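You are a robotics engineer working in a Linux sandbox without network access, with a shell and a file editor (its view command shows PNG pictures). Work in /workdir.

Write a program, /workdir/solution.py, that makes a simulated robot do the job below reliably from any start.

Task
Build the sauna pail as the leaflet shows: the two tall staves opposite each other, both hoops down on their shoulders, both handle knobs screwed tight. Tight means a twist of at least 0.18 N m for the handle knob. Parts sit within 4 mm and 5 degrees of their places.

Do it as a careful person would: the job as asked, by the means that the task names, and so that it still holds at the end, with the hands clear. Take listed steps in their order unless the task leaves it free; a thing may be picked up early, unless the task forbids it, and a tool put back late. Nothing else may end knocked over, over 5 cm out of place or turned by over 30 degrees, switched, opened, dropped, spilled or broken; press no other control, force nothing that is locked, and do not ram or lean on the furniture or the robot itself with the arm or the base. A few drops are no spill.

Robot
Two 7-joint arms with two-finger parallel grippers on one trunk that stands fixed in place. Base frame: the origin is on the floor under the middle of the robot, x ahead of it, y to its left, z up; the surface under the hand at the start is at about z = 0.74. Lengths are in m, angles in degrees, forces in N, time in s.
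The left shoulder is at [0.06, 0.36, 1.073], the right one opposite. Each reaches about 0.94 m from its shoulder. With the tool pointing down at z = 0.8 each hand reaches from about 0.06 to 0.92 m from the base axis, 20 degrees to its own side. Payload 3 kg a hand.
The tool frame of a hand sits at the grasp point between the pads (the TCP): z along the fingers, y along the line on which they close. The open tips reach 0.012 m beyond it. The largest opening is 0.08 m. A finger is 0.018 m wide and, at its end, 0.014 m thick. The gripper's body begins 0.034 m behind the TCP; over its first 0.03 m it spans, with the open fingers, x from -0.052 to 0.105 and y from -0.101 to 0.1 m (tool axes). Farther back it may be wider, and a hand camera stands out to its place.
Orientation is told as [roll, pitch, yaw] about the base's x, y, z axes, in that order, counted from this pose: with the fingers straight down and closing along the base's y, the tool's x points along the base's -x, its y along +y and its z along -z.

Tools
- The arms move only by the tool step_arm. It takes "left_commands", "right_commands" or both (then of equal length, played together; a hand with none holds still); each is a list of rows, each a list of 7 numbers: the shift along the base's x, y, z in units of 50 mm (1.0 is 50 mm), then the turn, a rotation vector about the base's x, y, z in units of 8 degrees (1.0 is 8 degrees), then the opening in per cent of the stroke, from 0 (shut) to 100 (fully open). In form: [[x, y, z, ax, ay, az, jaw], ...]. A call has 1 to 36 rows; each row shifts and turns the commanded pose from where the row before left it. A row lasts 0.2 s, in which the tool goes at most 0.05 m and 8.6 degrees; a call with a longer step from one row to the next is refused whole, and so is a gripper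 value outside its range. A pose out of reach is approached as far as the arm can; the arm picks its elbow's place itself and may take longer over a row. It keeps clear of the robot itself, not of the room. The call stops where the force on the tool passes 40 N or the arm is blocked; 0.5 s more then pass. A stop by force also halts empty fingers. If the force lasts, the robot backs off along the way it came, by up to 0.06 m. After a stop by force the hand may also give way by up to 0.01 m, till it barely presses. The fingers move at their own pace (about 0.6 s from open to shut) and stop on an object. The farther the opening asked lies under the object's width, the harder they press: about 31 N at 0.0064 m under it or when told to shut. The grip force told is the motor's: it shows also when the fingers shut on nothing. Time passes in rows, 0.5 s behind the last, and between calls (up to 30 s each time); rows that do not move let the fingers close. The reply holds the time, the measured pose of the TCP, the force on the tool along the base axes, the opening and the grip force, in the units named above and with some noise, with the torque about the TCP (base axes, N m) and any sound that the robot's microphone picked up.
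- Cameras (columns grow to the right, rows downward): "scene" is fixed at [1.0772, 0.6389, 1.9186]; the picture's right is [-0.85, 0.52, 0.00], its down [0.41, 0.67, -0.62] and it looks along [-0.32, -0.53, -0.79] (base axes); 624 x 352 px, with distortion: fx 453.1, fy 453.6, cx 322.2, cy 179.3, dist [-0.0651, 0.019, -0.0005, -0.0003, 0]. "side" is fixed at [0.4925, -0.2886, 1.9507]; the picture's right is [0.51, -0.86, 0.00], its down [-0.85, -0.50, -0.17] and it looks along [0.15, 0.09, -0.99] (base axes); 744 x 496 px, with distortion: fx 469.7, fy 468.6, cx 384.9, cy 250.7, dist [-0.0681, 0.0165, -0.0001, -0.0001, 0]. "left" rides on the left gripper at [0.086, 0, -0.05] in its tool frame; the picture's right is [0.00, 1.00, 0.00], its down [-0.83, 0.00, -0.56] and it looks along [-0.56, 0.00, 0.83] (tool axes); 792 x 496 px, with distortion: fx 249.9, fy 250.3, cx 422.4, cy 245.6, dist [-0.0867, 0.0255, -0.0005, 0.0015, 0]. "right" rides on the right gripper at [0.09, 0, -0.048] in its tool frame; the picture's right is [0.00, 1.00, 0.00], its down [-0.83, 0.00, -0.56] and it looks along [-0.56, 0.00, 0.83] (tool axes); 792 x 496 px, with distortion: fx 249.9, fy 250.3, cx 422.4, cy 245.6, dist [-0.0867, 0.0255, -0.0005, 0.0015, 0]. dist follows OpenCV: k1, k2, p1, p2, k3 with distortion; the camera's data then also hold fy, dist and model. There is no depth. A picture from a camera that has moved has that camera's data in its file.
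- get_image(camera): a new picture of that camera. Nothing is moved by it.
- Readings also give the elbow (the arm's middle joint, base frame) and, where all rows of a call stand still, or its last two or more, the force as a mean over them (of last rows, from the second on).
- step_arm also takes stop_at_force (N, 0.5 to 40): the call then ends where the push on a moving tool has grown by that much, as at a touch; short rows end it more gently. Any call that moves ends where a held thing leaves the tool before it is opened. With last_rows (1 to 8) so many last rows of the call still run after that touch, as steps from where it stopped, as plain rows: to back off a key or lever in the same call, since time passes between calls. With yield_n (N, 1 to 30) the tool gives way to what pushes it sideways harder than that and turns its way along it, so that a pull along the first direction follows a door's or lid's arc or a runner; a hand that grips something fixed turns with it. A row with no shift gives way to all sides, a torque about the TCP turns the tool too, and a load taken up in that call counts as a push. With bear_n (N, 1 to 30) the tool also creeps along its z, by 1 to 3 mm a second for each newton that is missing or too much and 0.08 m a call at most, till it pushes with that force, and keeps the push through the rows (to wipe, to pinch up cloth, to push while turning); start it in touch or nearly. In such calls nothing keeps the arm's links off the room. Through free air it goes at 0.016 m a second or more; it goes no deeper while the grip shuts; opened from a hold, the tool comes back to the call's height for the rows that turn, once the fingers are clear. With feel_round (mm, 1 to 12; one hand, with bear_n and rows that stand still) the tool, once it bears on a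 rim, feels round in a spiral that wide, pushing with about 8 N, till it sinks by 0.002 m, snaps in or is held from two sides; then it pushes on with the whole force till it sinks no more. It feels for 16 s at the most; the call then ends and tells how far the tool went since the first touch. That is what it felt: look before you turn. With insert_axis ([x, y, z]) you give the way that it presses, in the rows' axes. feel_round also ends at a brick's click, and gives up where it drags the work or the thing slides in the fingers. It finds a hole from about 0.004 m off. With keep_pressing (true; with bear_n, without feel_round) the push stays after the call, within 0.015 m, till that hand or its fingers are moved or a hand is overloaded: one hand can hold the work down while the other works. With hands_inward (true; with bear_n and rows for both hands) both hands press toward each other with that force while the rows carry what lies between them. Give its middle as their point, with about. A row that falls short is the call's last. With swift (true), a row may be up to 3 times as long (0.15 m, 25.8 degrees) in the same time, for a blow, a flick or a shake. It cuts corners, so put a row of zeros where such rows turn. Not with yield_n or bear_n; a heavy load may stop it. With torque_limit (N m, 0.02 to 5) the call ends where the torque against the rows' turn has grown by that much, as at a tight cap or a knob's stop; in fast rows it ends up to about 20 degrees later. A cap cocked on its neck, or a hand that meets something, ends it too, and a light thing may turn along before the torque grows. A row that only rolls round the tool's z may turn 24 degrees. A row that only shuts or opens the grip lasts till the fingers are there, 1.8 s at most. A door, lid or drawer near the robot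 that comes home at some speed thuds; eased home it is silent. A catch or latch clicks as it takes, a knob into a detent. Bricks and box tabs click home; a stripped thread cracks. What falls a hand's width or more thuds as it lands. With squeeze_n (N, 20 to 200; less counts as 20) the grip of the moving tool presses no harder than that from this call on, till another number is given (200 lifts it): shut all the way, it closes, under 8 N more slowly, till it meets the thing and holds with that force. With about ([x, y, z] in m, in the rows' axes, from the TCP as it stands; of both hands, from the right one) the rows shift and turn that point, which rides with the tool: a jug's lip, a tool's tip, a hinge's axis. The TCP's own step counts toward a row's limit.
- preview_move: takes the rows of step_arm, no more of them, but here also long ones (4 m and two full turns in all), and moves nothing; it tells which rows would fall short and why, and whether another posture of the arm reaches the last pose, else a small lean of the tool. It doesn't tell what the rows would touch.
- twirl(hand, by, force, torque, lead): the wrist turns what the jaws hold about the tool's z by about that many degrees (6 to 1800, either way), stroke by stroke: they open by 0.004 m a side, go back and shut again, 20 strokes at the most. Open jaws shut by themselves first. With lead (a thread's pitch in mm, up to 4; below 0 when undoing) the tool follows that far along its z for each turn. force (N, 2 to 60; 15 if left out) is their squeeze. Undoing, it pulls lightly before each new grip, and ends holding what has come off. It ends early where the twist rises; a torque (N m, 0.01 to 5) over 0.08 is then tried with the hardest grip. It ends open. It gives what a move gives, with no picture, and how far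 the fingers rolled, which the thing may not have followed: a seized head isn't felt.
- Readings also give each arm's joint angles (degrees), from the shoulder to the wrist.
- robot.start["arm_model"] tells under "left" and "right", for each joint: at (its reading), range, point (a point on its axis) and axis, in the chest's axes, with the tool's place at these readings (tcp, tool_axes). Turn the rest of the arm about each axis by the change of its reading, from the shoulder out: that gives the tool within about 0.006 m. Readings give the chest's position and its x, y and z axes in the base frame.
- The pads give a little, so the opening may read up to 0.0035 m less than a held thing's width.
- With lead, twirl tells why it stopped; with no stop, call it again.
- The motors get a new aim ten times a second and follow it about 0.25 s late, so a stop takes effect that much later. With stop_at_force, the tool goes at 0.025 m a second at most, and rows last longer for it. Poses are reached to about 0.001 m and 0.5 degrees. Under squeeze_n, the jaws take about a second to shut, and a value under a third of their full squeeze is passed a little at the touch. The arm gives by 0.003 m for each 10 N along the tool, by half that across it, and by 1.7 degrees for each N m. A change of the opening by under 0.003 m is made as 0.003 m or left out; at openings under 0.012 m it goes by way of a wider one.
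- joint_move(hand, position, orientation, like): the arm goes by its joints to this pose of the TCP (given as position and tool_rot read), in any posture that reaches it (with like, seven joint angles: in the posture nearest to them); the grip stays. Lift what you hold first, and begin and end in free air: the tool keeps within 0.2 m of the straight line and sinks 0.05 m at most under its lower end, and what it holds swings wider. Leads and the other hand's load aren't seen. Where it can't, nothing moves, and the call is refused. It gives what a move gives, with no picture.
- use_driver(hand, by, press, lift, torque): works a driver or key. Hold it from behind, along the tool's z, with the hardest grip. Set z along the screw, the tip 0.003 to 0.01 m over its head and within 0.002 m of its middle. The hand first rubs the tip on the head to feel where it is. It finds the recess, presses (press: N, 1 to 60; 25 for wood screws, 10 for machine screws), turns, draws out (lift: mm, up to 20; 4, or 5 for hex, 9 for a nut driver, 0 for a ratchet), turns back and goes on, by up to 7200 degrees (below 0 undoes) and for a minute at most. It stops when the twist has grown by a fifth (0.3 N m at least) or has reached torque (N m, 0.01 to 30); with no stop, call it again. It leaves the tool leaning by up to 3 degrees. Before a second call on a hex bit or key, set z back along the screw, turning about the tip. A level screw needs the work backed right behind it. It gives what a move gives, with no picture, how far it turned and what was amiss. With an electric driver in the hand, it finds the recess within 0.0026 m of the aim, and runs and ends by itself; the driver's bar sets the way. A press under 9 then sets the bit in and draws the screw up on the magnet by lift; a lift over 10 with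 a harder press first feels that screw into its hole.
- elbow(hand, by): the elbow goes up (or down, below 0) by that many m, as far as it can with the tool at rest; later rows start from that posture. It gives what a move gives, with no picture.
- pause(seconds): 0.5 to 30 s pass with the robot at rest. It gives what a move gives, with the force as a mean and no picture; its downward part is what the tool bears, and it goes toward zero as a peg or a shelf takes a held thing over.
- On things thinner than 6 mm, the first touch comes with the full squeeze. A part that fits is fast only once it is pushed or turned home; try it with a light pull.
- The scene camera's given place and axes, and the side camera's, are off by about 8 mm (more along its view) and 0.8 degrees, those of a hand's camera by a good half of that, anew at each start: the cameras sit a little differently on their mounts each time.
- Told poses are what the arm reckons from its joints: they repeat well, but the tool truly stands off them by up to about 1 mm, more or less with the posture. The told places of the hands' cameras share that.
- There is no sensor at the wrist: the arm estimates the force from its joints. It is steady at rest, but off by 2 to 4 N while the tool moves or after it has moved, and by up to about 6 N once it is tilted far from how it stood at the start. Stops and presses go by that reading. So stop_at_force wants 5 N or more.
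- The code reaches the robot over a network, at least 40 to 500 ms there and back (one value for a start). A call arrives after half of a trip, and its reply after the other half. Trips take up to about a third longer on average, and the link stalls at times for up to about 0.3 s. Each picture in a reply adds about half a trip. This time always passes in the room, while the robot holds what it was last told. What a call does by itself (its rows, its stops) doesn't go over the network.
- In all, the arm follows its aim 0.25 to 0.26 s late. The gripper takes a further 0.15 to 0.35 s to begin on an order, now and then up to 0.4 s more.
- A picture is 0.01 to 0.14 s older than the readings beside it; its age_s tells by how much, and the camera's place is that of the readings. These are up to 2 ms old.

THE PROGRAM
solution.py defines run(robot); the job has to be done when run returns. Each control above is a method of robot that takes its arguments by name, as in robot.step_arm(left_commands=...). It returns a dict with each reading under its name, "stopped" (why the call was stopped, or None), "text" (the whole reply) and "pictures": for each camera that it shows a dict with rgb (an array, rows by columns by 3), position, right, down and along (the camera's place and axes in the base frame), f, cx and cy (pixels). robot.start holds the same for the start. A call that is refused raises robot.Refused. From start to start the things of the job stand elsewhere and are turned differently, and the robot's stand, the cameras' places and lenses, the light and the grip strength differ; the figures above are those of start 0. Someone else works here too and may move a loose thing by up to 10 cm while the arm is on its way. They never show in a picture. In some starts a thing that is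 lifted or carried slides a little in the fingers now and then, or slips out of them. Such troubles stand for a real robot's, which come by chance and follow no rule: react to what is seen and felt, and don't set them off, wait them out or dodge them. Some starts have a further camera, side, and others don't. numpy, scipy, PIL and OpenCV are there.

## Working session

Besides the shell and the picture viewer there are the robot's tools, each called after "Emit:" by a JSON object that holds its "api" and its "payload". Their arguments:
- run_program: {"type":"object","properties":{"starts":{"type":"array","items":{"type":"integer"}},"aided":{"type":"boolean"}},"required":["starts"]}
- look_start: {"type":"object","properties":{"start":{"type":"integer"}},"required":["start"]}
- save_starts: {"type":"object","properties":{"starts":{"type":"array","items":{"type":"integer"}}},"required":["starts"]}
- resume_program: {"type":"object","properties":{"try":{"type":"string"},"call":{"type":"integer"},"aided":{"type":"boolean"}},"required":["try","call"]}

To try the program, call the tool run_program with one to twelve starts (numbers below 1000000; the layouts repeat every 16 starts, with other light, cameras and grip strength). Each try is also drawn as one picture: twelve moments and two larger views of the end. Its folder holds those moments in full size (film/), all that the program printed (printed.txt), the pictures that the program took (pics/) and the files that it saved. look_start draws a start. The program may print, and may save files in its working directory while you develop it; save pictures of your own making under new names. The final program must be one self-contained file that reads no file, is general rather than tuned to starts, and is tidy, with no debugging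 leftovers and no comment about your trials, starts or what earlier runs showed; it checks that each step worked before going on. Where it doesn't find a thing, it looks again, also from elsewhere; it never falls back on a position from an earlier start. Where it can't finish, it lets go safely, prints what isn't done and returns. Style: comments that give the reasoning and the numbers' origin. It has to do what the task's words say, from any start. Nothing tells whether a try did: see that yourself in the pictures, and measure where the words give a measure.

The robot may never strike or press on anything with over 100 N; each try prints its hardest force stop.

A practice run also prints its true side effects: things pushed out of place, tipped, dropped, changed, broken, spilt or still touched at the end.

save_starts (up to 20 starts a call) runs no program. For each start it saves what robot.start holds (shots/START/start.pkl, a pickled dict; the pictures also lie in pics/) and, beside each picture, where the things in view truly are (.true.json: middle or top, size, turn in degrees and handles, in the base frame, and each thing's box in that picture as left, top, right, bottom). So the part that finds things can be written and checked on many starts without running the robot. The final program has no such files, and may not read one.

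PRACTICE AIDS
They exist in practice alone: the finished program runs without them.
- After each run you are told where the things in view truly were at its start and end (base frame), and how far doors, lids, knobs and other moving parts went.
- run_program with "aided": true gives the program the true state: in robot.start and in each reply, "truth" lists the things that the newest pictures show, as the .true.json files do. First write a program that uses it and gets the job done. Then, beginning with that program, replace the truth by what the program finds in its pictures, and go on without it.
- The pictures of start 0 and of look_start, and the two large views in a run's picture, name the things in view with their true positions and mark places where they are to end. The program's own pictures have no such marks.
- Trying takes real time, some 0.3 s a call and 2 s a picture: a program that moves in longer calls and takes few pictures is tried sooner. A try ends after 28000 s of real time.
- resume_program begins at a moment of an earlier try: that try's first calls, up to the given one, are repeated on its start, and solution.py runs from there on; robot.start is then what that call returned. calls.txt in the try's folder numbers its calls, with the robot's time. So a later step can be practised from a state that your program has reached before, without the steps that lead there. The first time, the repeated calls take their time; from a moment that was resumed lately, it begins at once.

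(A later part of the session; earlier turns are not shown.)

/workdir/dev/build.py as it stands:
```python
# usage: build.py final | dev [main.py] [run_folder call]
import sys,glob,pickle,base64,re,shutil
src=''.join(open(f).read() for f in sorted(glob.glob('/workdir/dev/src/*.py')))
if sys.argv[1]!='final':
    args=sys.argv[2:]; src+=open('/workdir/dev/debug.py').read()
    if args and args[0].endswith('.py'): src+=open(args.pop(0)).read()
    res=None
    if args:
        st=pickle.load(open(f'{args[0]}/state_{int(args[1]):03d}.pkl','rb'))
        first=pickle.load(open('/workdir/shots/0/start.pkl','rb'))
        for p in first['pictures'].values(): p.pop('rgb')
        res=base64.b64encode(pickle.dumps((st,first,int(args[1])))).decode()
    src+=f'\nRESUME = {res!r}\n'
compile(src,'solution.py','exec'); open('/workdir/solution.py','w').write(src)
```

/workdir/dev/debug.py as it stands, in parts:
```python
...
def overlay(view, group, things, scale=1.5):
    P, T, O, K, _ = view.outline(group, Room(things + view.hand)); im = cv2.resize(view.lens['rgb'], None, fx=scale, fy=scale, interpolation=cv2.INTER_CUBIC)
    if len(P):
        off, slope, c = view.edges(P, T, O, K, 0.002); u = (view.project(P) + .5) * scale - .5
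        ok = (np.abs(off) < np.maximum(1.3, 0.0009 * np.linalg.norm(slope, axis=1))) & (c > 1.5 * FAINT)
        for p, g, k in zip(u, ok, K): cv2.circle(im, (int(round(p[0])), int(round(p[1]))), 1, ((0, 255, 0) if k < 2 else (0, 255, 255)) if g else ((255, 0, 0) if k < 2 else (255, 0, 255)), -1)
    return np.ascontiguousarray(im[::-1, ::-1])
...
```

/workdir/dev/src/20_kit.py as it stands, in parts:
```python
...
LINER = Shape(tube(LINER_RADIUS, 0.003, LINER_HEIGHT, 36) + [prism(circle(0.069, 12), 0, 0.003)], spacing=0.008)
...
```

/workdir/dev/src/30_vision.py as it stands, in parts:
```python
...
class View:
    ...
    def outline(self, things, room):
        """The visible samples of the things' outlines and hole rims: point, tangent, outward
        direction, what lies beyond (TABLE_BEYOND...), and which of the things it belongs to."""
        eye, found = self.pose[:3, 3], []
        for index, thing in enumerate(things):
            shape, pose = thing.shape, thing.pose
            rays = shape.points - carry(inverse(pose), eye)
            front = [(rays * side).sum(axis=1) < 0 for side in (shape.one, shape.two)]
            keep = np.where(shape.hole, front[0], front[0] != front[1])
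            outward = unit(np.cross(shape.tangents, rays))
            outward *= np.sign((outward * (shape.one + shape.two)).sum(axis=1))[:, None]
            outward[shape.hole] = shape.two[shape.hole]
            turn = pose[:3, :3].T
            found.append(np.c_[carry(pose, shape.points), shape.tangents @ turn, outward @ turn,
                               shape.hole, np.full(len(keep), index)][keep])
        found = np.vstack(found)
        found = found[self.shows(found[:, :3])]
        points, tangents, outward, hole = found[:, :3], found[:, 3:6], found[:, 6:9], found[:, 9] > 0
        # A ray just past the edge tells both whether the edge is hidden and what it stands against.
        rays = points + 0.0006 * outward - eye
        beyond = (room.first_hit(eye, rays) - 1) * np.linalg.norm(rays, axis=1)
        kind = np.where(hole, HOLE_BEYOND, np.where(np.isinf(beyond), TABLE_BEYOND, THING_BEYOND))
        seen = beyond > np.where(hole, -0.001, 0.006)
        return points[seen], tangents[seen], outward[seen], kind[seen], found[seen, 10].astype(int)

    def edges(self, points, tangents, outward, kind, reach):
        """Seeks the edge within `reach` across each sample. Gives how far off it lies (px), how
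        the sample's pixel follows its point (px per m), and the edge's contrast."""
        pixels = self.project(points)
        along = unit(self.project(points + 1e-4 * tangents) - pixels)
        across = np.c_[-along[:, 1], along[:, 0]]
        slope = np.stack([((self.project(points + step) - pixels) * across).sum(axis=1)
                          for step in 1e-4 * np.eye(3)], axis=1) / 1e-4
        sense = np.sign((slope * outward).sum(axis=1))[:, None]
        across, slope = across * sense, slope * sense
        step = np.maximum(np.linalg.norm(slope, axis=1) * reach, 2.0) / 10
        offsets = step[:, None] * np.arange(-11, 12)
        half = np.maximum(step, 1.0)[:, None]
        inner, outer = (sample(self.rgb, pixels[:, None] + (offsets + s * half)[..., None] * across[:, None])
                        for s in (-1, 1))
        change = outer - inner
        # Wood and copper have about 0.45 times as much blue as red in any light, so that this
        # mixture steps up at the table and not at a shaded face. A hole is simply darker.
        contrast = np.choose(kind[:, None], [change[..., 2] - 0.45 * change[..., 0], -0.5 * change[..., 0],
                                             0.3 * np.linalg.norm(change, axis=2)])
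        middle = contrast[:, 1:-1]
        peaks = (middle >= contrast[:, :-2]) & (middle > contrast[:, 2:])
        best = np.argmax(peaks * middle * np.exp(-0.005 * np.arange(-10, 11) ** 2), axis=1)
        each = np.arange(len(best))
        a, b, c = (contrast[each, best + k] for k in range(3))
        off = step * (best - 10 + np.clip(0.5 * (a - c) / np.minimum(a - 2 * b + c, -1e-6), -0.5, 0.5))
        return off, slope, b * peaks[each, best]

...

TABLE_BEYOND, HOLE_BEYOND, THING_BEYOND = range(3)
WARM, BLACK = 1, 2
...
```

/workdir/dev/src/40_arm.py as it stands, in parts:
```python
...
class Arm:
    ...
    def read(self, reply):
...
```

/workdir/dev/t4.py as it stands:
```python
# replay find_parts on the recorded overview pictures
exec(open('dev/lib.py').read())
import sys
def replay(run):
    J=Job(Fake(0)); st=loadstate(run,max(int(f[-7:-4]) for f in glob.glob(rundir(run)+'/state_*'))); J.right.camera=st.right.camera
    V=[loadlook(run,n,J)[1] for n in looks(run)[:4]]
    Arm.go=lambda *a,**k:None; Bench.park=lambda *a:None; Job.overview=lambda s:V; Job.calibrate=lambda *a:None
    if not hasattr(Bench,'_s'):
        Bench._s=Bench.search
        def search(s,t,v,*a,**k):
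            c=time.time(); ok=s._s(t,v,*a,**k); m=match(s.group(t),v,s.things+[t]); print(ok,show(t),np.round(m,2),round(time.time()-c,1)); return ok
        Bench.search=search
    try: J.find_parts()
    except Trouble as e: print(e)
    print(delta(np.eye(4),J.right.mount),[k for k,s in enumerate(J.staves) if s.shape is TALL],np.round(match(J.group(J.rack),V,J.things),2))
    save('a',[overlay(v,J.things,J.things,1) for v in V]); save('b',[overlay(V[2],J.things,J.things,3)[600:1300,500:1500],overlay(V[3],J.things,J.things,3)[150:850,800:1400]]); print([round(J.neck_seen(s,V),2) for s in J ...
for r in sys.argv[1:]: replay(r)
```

View /workdir/v/b.png

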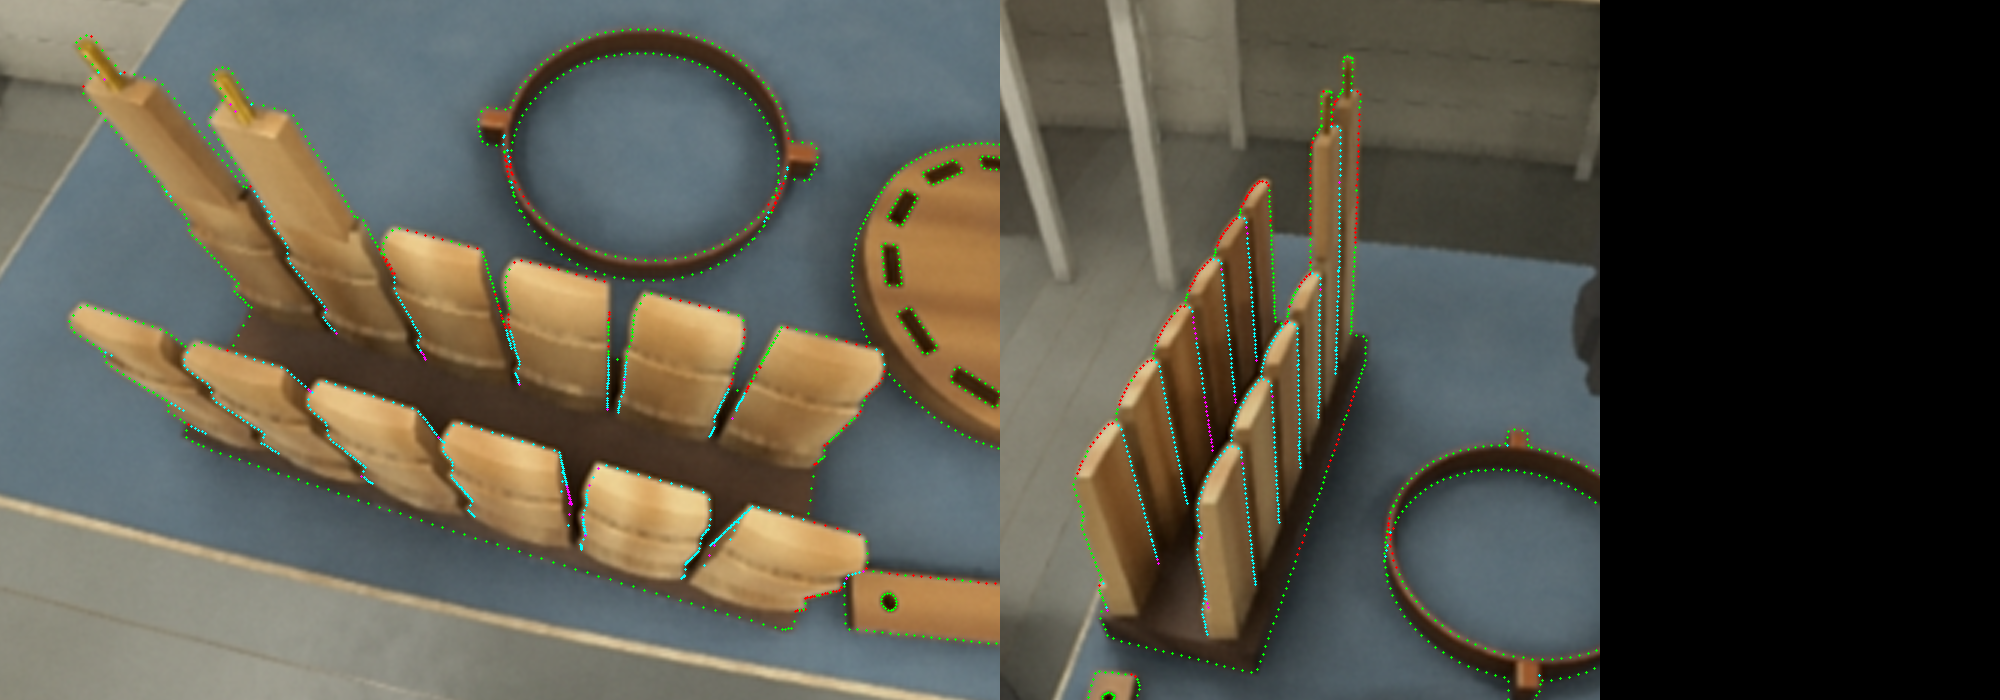

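```bash
cd /workdir && python - <<'EOF'
p='/workdir/dev/src/30_vision.py'; s=open(p).read()
a=s.index("        # Wood and copper have about"); b=s.index("        middle = contrast")
s=s[:a]+'''        # Towards the table the colour turns bluer, which it doesn't towards a shaded face; the
        # black liner needs some help from brightness. A hole is simply darker.
        light = np.linalg.norm(inner[..., ::2], axis=2).mean(axis=1, keepdims=True) + 10
        bluer = (outer[..., 2] * inner[..., 0] - inner[..., 2] * outer[..., 0]) / light + 0.2 * change[..., 2]
        contrast = np.choose(kind[:, None], [bluer, -0.5 * change[..., 0], 0.3 * np.linalg.norm(change, axis=2)])
'''+s[b:]
open(p,'w').write(s)
EOF
python dev/t4.py 7 && python dev/build.py dev
```

```text
True pail [ 732.4 -175.5  737.5] yaw 3.7 tilt 0.1 [  1. 374.] 0.4
True rack [607.  102.1 740.7] yaw 174.5 tilt 0.1 [8.100e-01 1.137e+03] 3.8
True liner [ 631.3 -594.   738.5] yaw -1.9 tilt 0.1 [  0.76 325.75] 1.2
True wide hoop [805.6  56.  740.5] yaw 92.1 tilt 0.1 [  0.93 788.  ] 2.8
True narrow hoop [ 818.4 -457.1  740.2] yaw 88.5 tilt 0.0 [  0.94 650.25] 2.9
True handle bar [ 564.4 -178.3  739.2] yaw 93.1 tilt 0.0 [  0.95 585.  ] 2.4
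True knob [ 580.5 -343.   738.5] yaw -22.8 tilt 0.0 [  1.   230.75] 1.3
True knob [ 589.7 -469.9  738.1] yaw 7.4 tilt 0.0 [  0.98 176.  ] 1.3
[-2.2  9.   2. ] [ 0.2 -0.1  0.1] [6, 7] [8.20000e-01 1.26475e+03]
[np.float64(0.08), np.float64(0.06), np.float64(0.09), np.float64(0.06), np.float64(0.04), np.float64(0.05), np.float64(0.67), np.float64(0.76), np.float64(0.06), np.float64(0.13), np.float64(0.16), np.float64(0.17)]
```

```bash
cd /workdir && python - <<'EOF'
p='/workdir/dev/src/30_vision.py'; s=open(p).read()
s=s.replace('''        # Towards the table the colour turns bluer, which it doesn't towards a shaded face; the
        # black liner needs some help from brightness. A hole is simply darker.''','''        # From wood to the table the colour turns bluer, which it doesn't to a shaded face.
        # A hole is simply darker, and whatever lies round the black liner is lighter.''')
s=s.replace(" / light + 0.2 * change[..., 2]"," / light + 0.1 * change[..., 2]")
s=s.replace('''[bluer, -0.5 * change[..., 0], 0.3 * np.linalg.norm(change, axis=2)])''','''[bluer, -0.5 * change[..., 0], 0.3 * np.linalg.norm(change, axis=2),
                                             change.mean(axis=2)])''')
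s=s.replace('''        kind = np.where(hole, HOLE_BEYOND, np.where(np.isinf(beyond), TABLE_BEYOND, THING_BEYOND))
''','''        owner = found[:, 10].astype(int)
        plain = np.array([LIGHT_BEYOND if thing.shape is LINER else TABLE_BEYOND for thing in things])[owner]
        kind = np.where(hole, HOLE_BEYOND, np.where(np.isinf(beyond), plain, THING_BEYOND))
''').replace("found[seen, 10].astype(int)","owner[seen]")
s=s.replace("TABLE_BEYOND, HOLE_BEYOND, THING_BEYOND = range(3)","TABLE_BEYOND, HOLE_BEYOND, THING_BEYOND, LIGHT_BEYOND = range(4)")
open(p,'w').write(s)
EOF
sed -i 's/if k < 2/if k != 2/g' dev/debug.py; sed -i 's/if k<2/if k!=2/g' dev/lib.py; python dev/t4.py 7 | head -4 && python dev/build.py dev
```

```text
True pail [ 732.5 -175.4  737.4] yaw 3.7 tilt 0.2 [  1. 374.] 0.4
True rack [607.1 102.2 740.7] yaw 174.5 tilt 0.1 [8.20000e-01 1.13075e+03] 4.0
True liner [ 630.8 -594.2  740.6] yaw -0.5 tilt 0.1 [  0.9  335.75] 1.2
True wide hoop [805.7  56.  740.8] yaw 92.1 tilt 0.1 [  0.93 788.  ] 2.9
```

Emit:
{"api": "run_program", "payload": {"starts": [0]}}

```text
start 0: the program ran to its end; ended at 157 s after 62 calls; force stops 0; side effects: pail stave9 is still touched; picture: runs/008_start0/film.png
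truly, at the start (base frame, m): pail bottom middle [0.74, -0.18, 0.754], turned -86.0 degrees; tall handle stave middle [0.648, 0.231, 0.866], turned 85.0 degrees; short stave middle [0.557, -0.026, 0.819], turned 85.0 degrees; short stave middle [0.562, 0.026, 0.819], turned 85.0 degrees; short stave middle [0.567, 0.079, 0.819], turned 85.0 degrees; short stave middle [0.572, 0.132, 0.819], turned 85.0 degrees; short stave middle [0.577, 0.185, 0.819], turned 85.0 degrees; tall handle stave middle [0.643, 0.178, 0.866], turned 85.0 degrees; short stave middle [0.582, 0.237, 0.819], turned 85.0 degrees; short stave middle [0.623, -0.033, 0.819], turned 85.0 degrees; short stave middle [0.628, 0.02, 0.819], turned 85.0 degrees; short stave middle [0.633, 0.073, 0.819], turned 85.0 degrees; short stave middle [0.638, 0.126, 0.819], turned 85.0 degrees; wide hoop middle [0.805, 0.055, 0.752], turned -88.0 degrees; narrow hoop middle [0.819, -0.458, 0.747], turned -91.0 degrees; pail liner middle [0.632, -0.595, 0.809], turned -89.0 degrees
truly, at the end (base frame, m): pail bottom middle [0.74, -0.178, 0.754], turned -87.0 degrees; tall handle stave middle [0.81, -0.132, 0.867], turned -56.0 degrees; short stave middle [0.557, -0.027, 0.819], turned 85.0 degrees; short stave middle [0.562, 0.026, 0.819], turned 85.0 degrees; short stave middle [0.567, 0.079, 0.819], turned 85.0 degrees; short stave middle [0.572, 0.132, 0.819], turned 85.0 degrees; short stave middle [0.577, 0.185, 0.819], turned 85.0 degrees; tall handle stave middle [0.669, -0.223, 0.867], turned 123.0 degrees; short stave middle [0.582, 0.237, 0.819], turned 85.0 degrees; short stave middle [0.623, -0.033, 0.819], turned 85.0 degrees; short stave middle [0.701, -0.252, 0.82], turned 152.0 degrees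; short stave middle [0.633, 0.073, 0.819], turned 85.0 degrees; short stave middle [0.744, -0.268, 0.847], turned -177.0 degrees; wide hoop middle [0.805, 0.055, 0.752], turned -88.0 degrees; narrow hoop middle [0.819, -0.458, 0.747], turned -91.0 degrees; pail liner middle [0.632, -0.595, 0.809], turned -89.0 degrees
Traceback (most recent call last):
  File "solution.py", line 1147, in run
    try: (MAIN if 'MAIN' in globals() else _run)(TAP)
         ~~~~~~~~~~~~~~~~~~~~~~~~~~~~~~~~~~~~~~~^^^^^
  File "solution.py", line 1044, in run
    job.set_staves()
    ~~~~~~~~~~~~~~^^
  File "solution.py", line 1037, in set_staves
    self.set_stave(stave, grip, slot)
    ~~~~~~~~~~~~~~^^^^^^^^^^^^^^^^^^^
  File "solution.py", line 1111, in new
    r = old(self, *a, **k)
  File "solution.py", line 1025, in set_stave
    self.sight(arm)
    ~~~~~~~~~~^^^^^
  File "solution.py", line 1011, in sight
    raise Trouble("the pail is not where it was")
<run_path>.Trouble: the pail is not where it was

calls 62 clock 156.6 cpu 24
```

```bash
cd /workdir && cat > dev/lg.sh <<'EOF'
#!/bin/bash
# lg.sh [run] : compact log
d=$(ls -d /workdir/runs/${1:-}* | tail -1)
grep -v -e "joints allow a turn about the tool's z of: \[[-0-9., ]*\]$" -e get_image $d/log.txt | sed -e 's/np.float64//g; s/step_arm //; s/ stop=None//; s/ M=\[[^]]*\]//; s/ {} / /; s/array//g; s/  */ /g'
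EOF
chmod +x dev/lg.sh; dev/lg.sh | cut -c1-200 | head -110
```

```text
#1 t=1.4 left rows=4 p=[0.6396, 0.271, 1.121] r=[0.0, -0.1, -0.1] F=[0.1, -1.2, 0.2] w=0.0801 g=0.2 q=[4, 5, 4, 105, 0, 70, 9]
#2 t=3.0 right rows=5 p=[0.546, -0.2119, 1.12] r=[0.0, 0.0, -0.1] F=[1.6, 0.7, 1.5] w=0.0801 g=0.0 q=[12, -9, 4, 121, 1, 68, 16]
#3 t=5.7 left rows=11 p=[0.4494, 0.4997, 1.1194] r=[0.0, 0.0, 0.0] F=[0.7, -0.1, 3.5] w=0.0801 g=0.0 q=[-8, -26, -11, 137, -5, 68, -16]
 > arrived [ 0.6 -0.3 0.6] [0. 0. 0.] posture (-20, 0, (0.414), ([0. , 0.34, 1.39])) elbow [-0.01 0.37 1.39]
#4 t=8.3 right rows=10 p=[0.6004, -0.4492, 1.1104] r=[0.0, 0.1, -0.1] F=[0.8, 0.3, -0.6] w=0.0801 g=0.0 q=[0, -2, -10, 114, 0, 67, -9]
#6 t=11.4 right rows=12 p=[0.7001, -0.2004, 1.1104] r=[-0.3, 0.0, -69.9] F=[1.3, -1.4, -0.2] w=0.0801 g=0.1 q=[15, 19, -2, 87, 0, 74, 84]
#8 t=14.7 right rows=13 p=[0.6007, 0.0497, 1.11] r=[0.2, -0.1, 9.8] F=[3.3, -0.1, 1.1] w=0.0801 g=0.1 q=[26, 23, 15, 82, -6, 76, 31]
#10 t=18.4 right rows=15 p=[0.7001, -0.1996, 1.1099] r=[0.1, 0.0, 100.3] F=[1.6, 0.0, 1.1] w=0.0801 g=0.1 q=[0, 20, 18, 87, -6, 74, -83]
 > search True 1.00 n=374 pail [ 732.9 -175.6 737.5] yaw 3.8 tilt 0.2
 > search True 0.82 n=1093 rack [606.9 102.3 740.7] yaw 174.6 tilt 0.0
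 > search True 0.92 n=339 liner [ 631.4 -594.1 738.6] yaw 0.6 tilt 0.1
 > search True 0.95 n=785 wide hoop [805.5 56.1 740.8] yaw 92.2 tilt 0.1
 > search True 0.95 n=652 narrow hoop [ 818.6 -456.8 740.7] yaw 88.6 tilt 0.0
 > search True 0.98 n=586 handle bar [ 564.4 -178.4 739.5] yaw 93.2 tilt 0.1
 > search True 0.99 n=229 knob [ 580.6 -343.1 738.7] yaw -23.1 tilt 0.0
 > search True 0.98 n=175 knob [ 590. -470.1 738.4] yaw 5.5 tilt 0.0
#12 t=37.9 right rows=14 p=[0.7382, -0.1805, 0.8701] r=[-0.1, -19.9, -179.8] F=[0.6, -1.7, -1.0] w=0.0801 g=0.1 q=[-1, 57, 25, 61, -15, 84, -159]
 > arrived [-1.6 1.9 0.5] [ 0. 0.1 -0.2] posture (-168, 1, (0.69), ([ 0.36, -0.29, 1.18])) elbow [ 0.37 -0.33 1.18]
#14 t=42.0 right rows=17 p=[0.7392, -0.1799, 0.8706] r=[0.2, -0.2, 70.0] F=[2.1, 0.4, -1.5] w=0.0801 g=0.1 q=[11, 40, 5, 90, -4, 50, -53]
 > arrived [ 1.5 0.2 -0.6] [-0.2 -0.2 -0. ] posture (-56, 1, (0.616), ([ 0.32, -0.29, 1.26])) elbow [ 0.32 -0.3 1.26]
#16 t=46.6 right rows=19 p=[0.7384, -0.18, 0.871] r=[0.2, -24.7, -50.4] F=[-0.7, -1.1, 0.4] w=0.0801 g=0.1 q=[52, 45, -38, 99, 4, 36, 71]
#17 t=47.8 elbow right rows=0 {'by': 0.02379277395531343} p=[0.7383, -0.1803, 0.8704] r=[0.2, -24.8, -50.3] F=[-0.5, -1.5, 0.2] w=0.0801 g=0.2 q=[37, 40, -21, 98, -17, 37, 84]
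 > arrived [-0.4 -2.3 -0.2] [-0.1 0.2 0.3] posture (94, 1, (0.591), ([ 0.3 , -0.27, 1.27])) elbow [ 0.29 -0.23 1.27]
 > mount right [-2.7 10.6 1. ] [ 0.4 -0.1 0.1] pail [ 740. -178.8 740.7] yaw 3.6 tilt 0.1
 > STATE 18 choose_handle 
 > STATE 18 set_stave tall stave [-90. -20. 0.] 6
#19 t=55.1 right rows=25 p=[0.6483, 0.1788, 1.0213] r=[-0.3, -19.9, 84.8] F=[1.4, -1.6, 0.5] w=0.0361 g=0.0 q=[20, 46, 30, 69, -9, 55, -41]
 > arrived [-0.6 -1.2 -0.5] [ 0.3 0.1 -0.2] posture (-52, 1, (0.672), ([ 0.27, -0.19, 1.25])) elbow [ 0.3 -0.23 1.24]
 > track rack ok 0.85 n=243 moved [-0.1 -0.9 -0.4] [-0. 0.1 -0. ] -> rack [607.1 103.1 740.3] yaw 174.6 tilt 0.1
#21 t=58.0 right rows=11 p=[0.6463, 0.1773, 0.9537] r=[0.2, -20.1, 84.6] F=[-0.3, 0.2, -0.9] w=0.0361 g=0.0 q=[20, 49, 30, 73, -10, 48, -41]
#22 t=59.4 right rows=2 p=[0.6463, 0.1773, 0.9535] r=[0.2, -20.1, 84.6] F=[-0.2, 0.1, -1.0] w=0.0101 g=31.2 q=[20, 49, 30, 73, -10, 48, -41]
#23 t=67.6 right rows=36 p=[0.6677, -0.2265, 1.018] r=[0.0, -19.8, 123.6] F=[1.9, -1.0, -1.4] w=0.0101 g=30.6 q=[-24, 25, 37, 98, 4, 69, -114]
#24 t=68.5 right rows=2 p=[0.668, -0.2268, 1.0142] r=[0.0, -19.8, 123.6] F=[1.2, -0.8, -0.7] w=0.0101 g=31.2 q=[-24, 25, 37, 99, 4, 69, -114]
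 > arrived [0.1 0.8 0.5] [ 0. 0.3 -0. ] posture (-124, 0, (0.587), ([ 0.25, -0.34, 1.34])) elbow [ 0.26 -0.39 1.33]
 > track tall stave ok 0.84 n=98 moved [ 2.3 0.2 -1.4] [ 1. -0. -0.1] -> tall stave [ 667.3 -226.1 826.6] yaw -146.6 tilt 1.1
 > track pail ok 1.00 n=251 moved [ 0.1 0.5 -0.1] [ 0. -0. 0.] -> pail [ 739.8 -178.3 740.5] yaw 33.6 tilt 0.1
 > track tall stave ok 0.84 n=102 moved [0. 0.3 0.4] [0.7 0. 0.2] -> tall stave [ 667.4 -226.3 826.9] yaw -146.4 tilt 1.8
#26 t=70.9 right rows=8 p=[0.6727, -0.2313, 0.9821] r=[-0.2, -21.6, 123.7] F=[3.1, -0.4, 1.2] w=0.0101 g=31.0 q=[-24, 28, 36, 99, 4, 66, -116]
 > track tall stave ok 0.88 n=96 moved [0. 0.4 0.3] [ 0.5 -0. 0.1] -> tall stave [ 669.8 -225.8 794.9] yaw -146.3 tilt 0.6
 > track pail ok 1.00 n=248 moved [-0.2 -0.2 -0.3] [ 0. 0. -0.] -> pail [ 739.7 -178.6 740.2] yaw 33.6 tilt 0.1
 > track tall stave ok 0.86 n=98 moved [-0. 0.3 0.2] [0.5 0. 0.1] -> tall stave [ 669.9 -226. 795. ] yaw -146.2 tilt 1.0
#28 t=72.4 right rows=4 p=[0.6785, -0.2296, 0.9785] r=[0.4, -22.7, 123.5] F=[3.2, -0.5, -0.3] w=0.0101 g=30.7 q=[-24, 30, 36, 97, 4, 68, -115]
#29 t=75.0 right rows=9 {'stop_at_force': 8} p=[0.6798, -0.2276, 0.9549] r=[0.0, -23.0, 123.0] F=[1.3, -2.0, 2.1] w=0.0101 g=31.2 q=[-23, 32, 35, 98, 3, 65, -115] stop=stopped in row 9 (right hand): t
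 right joints allow a turn about the tool's z of: [250.0, -120.0] | stopped in row 9 (right hand): the force on the tool changed by as much as was asked; the commanded pose now lies on the row's line,
#30 t=76.4 right rows=2 p=[0.6794, -0.2278, 0.9547] r=[0.0, -23.0, 123.1] F=[1.2, -1.2, 1.6] w=0.0361 g=0.1 q=[-23, 32, 35, 98, 3, 65, -116]
 > STATE 30 set_stave tall stave [-90. -40. 0.] 0
#31 t=81.5 right rows=22 p=[0.6509, 0.2318, 1.0209] r=[-0.4, -39.9, 84.7] F=[1.3, -1.2, 1.3] w=0.0361 g=0.1 q=[20, 48, 32, 72, 8, 35, -53]
 > arrived [-0.1 1. -0.7] [ 0.3 0.1 -0.1] posture (-68, 0, (0.67), ([ 0.27, -0.17, 1.24])) elbow [ 0.31 -0.22 1.23]
 > track rack ok 0.80 n=130 moved [-0.5 -0.4 -0.2] [ 0. -0. 0.2] -> rack [607.6 103.5 740.1] yaw 174.8 tilt 0.1
#33 t=84.4 right rows=11 p=[0.6513, 0.2304, 0.9531] r=[-0.4, -39.9, 85.2] F=[1.2, -1.7, 0.6] w=0.0361 g=0.1 q=[20, 54, 32, 74, 8, 30, -57]
#34 t=85.9 right rows=2 p=[0.6514, 0.2304, 0.953] r=[0.1, -40.1, 84.9] F=[1.1, -1.6, 1.1] w=0.0101 g=30.9 q=[20, 54, 33, 74, 8, 30, -57]
#35 t=92.2 right rows=28 p=[0.8111, -0.1314, 1.0135] r=[0.1, -39.9, -56.5] F=[0.8, -0.3, 1.2] w=0.0101 g=31.4 q=[55, 57, -52, 67, 3, 61, 79]
#36 t=93.6 elbow right rows=0 {'by': 0.031223924815955595} p=[0.8121, -0.1327, 1.0137] r=[-0.2, -39.7, -56.4] F=[2.0, -2.0, 0.6] w=0.0101 g=31.1 q=[41, 48, -27, 66, -22, 64, 89]
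 > arrived [-0.9 -0.2 1.4] [ 0.2 0.2 -0. ] posture (96, 3, (0.681), ([ 0.31, -0.23, 1.23])) elbow [ 0.3 -0.2 1.23]
 > track tall stave ok 0.84 n=116 moved [ 1.9 -0.1 0.9] [ 0.3 0.1 -0.9] -> tall stave [ 811.9 -131.2 828.5] yaw 32.6 tilt 0.6
 > track pail ok 0.98 n=210 moved [ 0.9 0.6 -0. ] [-0.1 -0.1 -0.3] -> pail [ 740.2 -177.6 740.2] yaw 33.2 tilt 0.1
 > track tall stave ok 0.83 n=118 moved [-0.1 0.8 0.1] [ 0.5 0. -0.1] -> tall stave [ 811.4 -130.6 828.6] yaw 32.5 tilt 1.1
#38 t=95.9 right rows=8 p=[0.8092, -0.1295, 0.9791] r=[0.4, -40.6, -55.8] F=[0.7, -1.1, 2.2] w=0.0101 g=31.4 q=[42, 49, -27, 70, -23, 59, 92]
 > track tall stave ok 0.82 n=111 moved [-0. -0.1 0.2] [0.2 0. 0. ] -> tall stave [ 811.4 -129.4 794.3] yaw 33.4 tilt 0.4
 > track pail ok 1.00 n=193 moved [-0.3 -0.4 -0. ] [-0. -0. -0.1] -> pail [ 740.1 -178.1 740.1] yaw 33.2 tilt 0.1
 > track tall stave ok 0.83 n=111 moved [0. 0. 0.1] [ 0.2 -0. 0. ] -> tall stave [ 811.4 -129.4 794.4] yaw 33.4 tilt 0.6
#40 t=97.5 right rows=4 p=[0.804, -0.1327, 0.9768] r=[0.0, -41.3, -56.1] F=[-0.3, -0.7, 2.2] w=0.0101 g=31.0 q=[43, 49, -28, 72, -24, 59, 93]
#41 t=100.1 right rows=9 {'stop_at_force': 8} p=[0.8026, -0.133, 0.9544] r=[0.4, -41.3, -55.9] F=[0.3, -0.1, 2.3] w=0.0101 g=30.1 q=[43, 50, -28, 73, -24, 56, 94] stop=stopped in row 9 (right hand): t
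 right joints allow a turn about the tool's z of: [50.0, -310.0] | stopped in row 9 (right hand): the force on the tool changed by as much as was asked; the commanded pose now lies on the row's line, 
#42 t=101.4 right rows=2 p=[0.8026, -0.133, 0.9544] r=[0.4, -41.3, -55.9] F=[-0.1, 0.0, 2.1] w=0.0361 g=0.0 q=[43, 50, -28, 73, -24, 56, 94]
 > STATE 42 set_stave short stave [-90. -30. 0.] 7
#43 t=110.0 right rows=35 p=[0.6322, 0.0166, 0.9259] r=[-0.2, -29.8, 84.5] F=[1.0, -0.3, -1.1] w=0.0361 g=0.1 q=[-16, 40, 50, 110, -8, 27, -56]
#44 t=111.4 elbow right rows=0 {'by': 0.03378167140401933} p=[0.632, 0.0168, 0.9263] r=[0.0, -30.0, 84.5] F=[1.8, -1.7, -0.8] w=0.0361 g=0.1 q=[6, 30, 27, 109, 24, 29, -77]
 > arrived [-0. 0.5 0.5] [ 0.1 -0.1 0.3] posture (-88, 1, (0.552), ([ 0.25, -0.25, 1.31])) elbow [ 0.28 -0.3 1.31]
 > track rack ok 0.72 n=273 moved [0.2 1.2 0.8] [ 0. 0.1 -0.1] -> rack [607.3 102.3 740.9] yaw 174.6 tilt 0.2
#46 t=113.9 right rows=9 p=[0.6303, 0.0131, 0.8784] r=[0.0, -30.0, 84.6] F=[2.2, -0.1, 0.1] w=0.0361 g=0.0 q=[5, 35, 28, 109, 24, 24, -79]
#47 t=115.3 right rows=2 p=[0.6303, 0.013, 0.8784] r=[0.0, -30.0, 84.6] F=[2.2, 0.0, 0.2] w=0.0118 g=31.3 q=[5, 35, 28, 109, 24, 24, -79]
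#48 t=123.7 right rows=34 p=[0.7052, -0.2565, 1.0433] r=[-0.4, -29.8, 153.2] F=[0.7, -1.0, -0.1] w=0.0118 g=31.3 q=[-12, 42, 27, 63, 1, 102, -141]
 > arrived [-0.4 -0.3 0. ] [ 0.3 0.1 -0. ] posture (-150, 2, (0.687), ([ 0.33, -0.34, 1.26])) elbow [ 0.33 -0.38 1.26]
 > track short stave FAILED 0.44 n=56 moved [-0. 0. 0.] [-0. -0. 0.] -> short stave [ 701.8 -250.4 932.6] yaw -117.0 tilt 0.4
 > track pail ok 0.96 n=286 moved [ 0.3 1.3 -0.1] [ 0.1 0. -0.1] -> pail [ 739.6 -176.8 740.1] yaw 33.0 tilt 0.4
 > track short stave FAILED 0.44 n=56 moved [0. 0. 0.] [ 0. -0. 0.] -> short stave [ 701.8 -250.4 932.6] yaw -117.0 tilt 0.4
#50 t=127.4 right rows=15 p=[0.7049, -0.2588, 0.9047] r=[0.1, -29.8, 153.4] F=[-0.5, 0.1, -3.2] w=0.0118 g=31.0 q=[-13, 48, 25, 73, -2, 86, -144]
 > track short stave ok 0.81 n=48 moved [0.8 0. 0.6] [ 0.8 -0.2 -0.8] -> short stave [ 700.1 -254.4 794.7] yaw -117.3 tilt 1.0
 > track pail ok 0.98 n=230 moved [-0.4 0. 0.3] [ 0. -0. 0.] -> pail [ 739.3 -177.1 740.4] yaw 33.1 tilt 1.2
 > track short stave ok 0.82 n=52 moved [-0. -0.7 -0.8] [ 1.1 0.3 -0.7] -> short stave [ 699.5 -254.1 794. ] yaw -118.0 tilt 2.0
#52 t=129.2 right rows=5 p=[0.7114, -0.255, 0.9024] r=[-0.2, -32.1, 154.6] F=[0.9, -0.6, -3.1] w=0.0118 g=30.8 q=[-12, 52, 25, 67, -2, 91, -145]
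#53 t=131.5 right rows=9 {'stop_at_force': 8} p=[0.7125, -0.2515, 0.8797] r=[0.2, -31.8, 154.4] F=[1.2, -1.0, -0.7] w=0.0115 g=31.3 q=[-11, 54, 25, 67, -3, 89, -145] stop=stopped in row 9 (right hand)
 right joints allow a turn about the tool's z of: [280.0, -70.0] | stopped in row 9 (right hand): the force on the tool changed by as much as was asked; the commanded pose now lies on the row's line, 
#54 t=132.9 right rows=2 p=[0.7125, -0.2515, 0.8797] r=[0.2, -31.8, 154.4] F=[1.0, -0.5, -0.9] w=0.0356 g=0.0 q=[-11, 54, 25, 67, -3, 89, -145]
 > STATE 54 set_stave short stave [-90. -14. 0.] 8
#55 t=141.8 right rows=35 p=[0.6423, 0.1256, 0.9273] r=[-0.2, -13.9, 84.8] F=[0.0, -0.6, 0.8] w=0.0356 g=0.0 q=[25, 43, 17, 82, -2, 47, -47]
 > arrived [ 0.3 -0.3 0.1] [ 0. 0. -0.1] posture (-54, 1, (0.639), ([ 0.27, -0.2 , 1.26])) elbow [ 0.3 -0.22 1.25]
 > track rack ok 0.86 n=244 moved [ 0.1 -0.2 0. ] [ 0. 0. -0.2] -> rack [607.2 102.5 741. ] yaw 174.4 tilt 0.2
#57 t=144.4 right rows=9 p=[0.6403, 0.1244, 0.8785] r=[-0.2, -13.9, 84.3] F=[1.1, -1.1, 1.3] w=0.0356 g=0.1 q=[25, 46, 17, 83, -3, 42, -46]
#58 t=145.7 right rows=2 p=[0.6404, 0.1244, 0.8787] r=[-0.2, -13.9, 84.3] F=[1.1, -1.1, 1.0] w=0.012 g=31.0 q=[25, 46, 17, 83, -3, 42, -46]
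#59 t=152.8 right rows=32 p=[0.7437, -0.2629, 1.0433] r=[0.2, -13.9, -177.0] F=[1.1, 0.4, -1.7] w=0.012 g=30.9 q=[-8, 41, 26, 64, -15, 92, -168]
 > arrived [ 0.2 -0.2 -0.1] [-0.2 0. 0.1] posture (-176, 1, (0.683), ([ 0.32, -0.32, 1.27])) elbow [ 0.33 -0.36 1.26]
 > track short stave ok 0.83 n=79 moved [0.9 0.2 0.1] [ 1.1 0.2 -0.4] -> short stave [ 743.6 -261. 932.5] yaw -87.4 tilt 1.2
 > track pail ok 0.87 n=297 moved [0.6 0.3 0.4] [ 0. 0. -0.3] -> pail [ 739.6 -176.5 740.7] yaw 32.8 tilt 3.8
 > track short stave ok 0.81 n=81 moved [-0. 0. -0.] [ 0.2 0. -0.1] -> short stave [ 743.6 -261. 932.5] yaw -87.5 tilt 1.4
#61 t=156.6 right rows=15 p=[0.7457, -0.2639, 0.9057] r=[0.1, -15.2, -176.7] F=[-1.6, -0.6, -0.1] w=0.012 g=31.1 q=[-8, 48, 23, 72, -16, 79, -168]
 > track short stave ok 0.84 n=62 moved [ 0. -0.1 0.3] [-0.5 -0.1 -0.3] -> short stave [ 743.2 -262.4 795.2] yaw -87.5 tilt 0.4
 > track pail FAILED 0.89 n=221 moved [0. 0. 0.] [-0. 0. 0.] -> pail [ 739.6 -176.5 740.7] yaw 32.8 tilt 3.8
 > TROUBLE the pail is not where it was
 > Traceback (most recent call last):
 File "solution.py", line 1147, in run
 try: (MAIN if 'MAIN' in globals() else _run)(TAP)
 ~~~~~~~~~~~~~~~~~~~~~~~~~~~~~~~~~~~~~~~^^^^^
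 File "solution.py", line 1044, in run
 job.set_staves()
 ~~~~~~~~~~~~~~^^
 File "solution.py", line 1037, in set_staves
 self.set_stave(stave, grip, slot)
 ~~~~~~~~~~~~~~^^^^^^^^^^^^^^^^^^^
```

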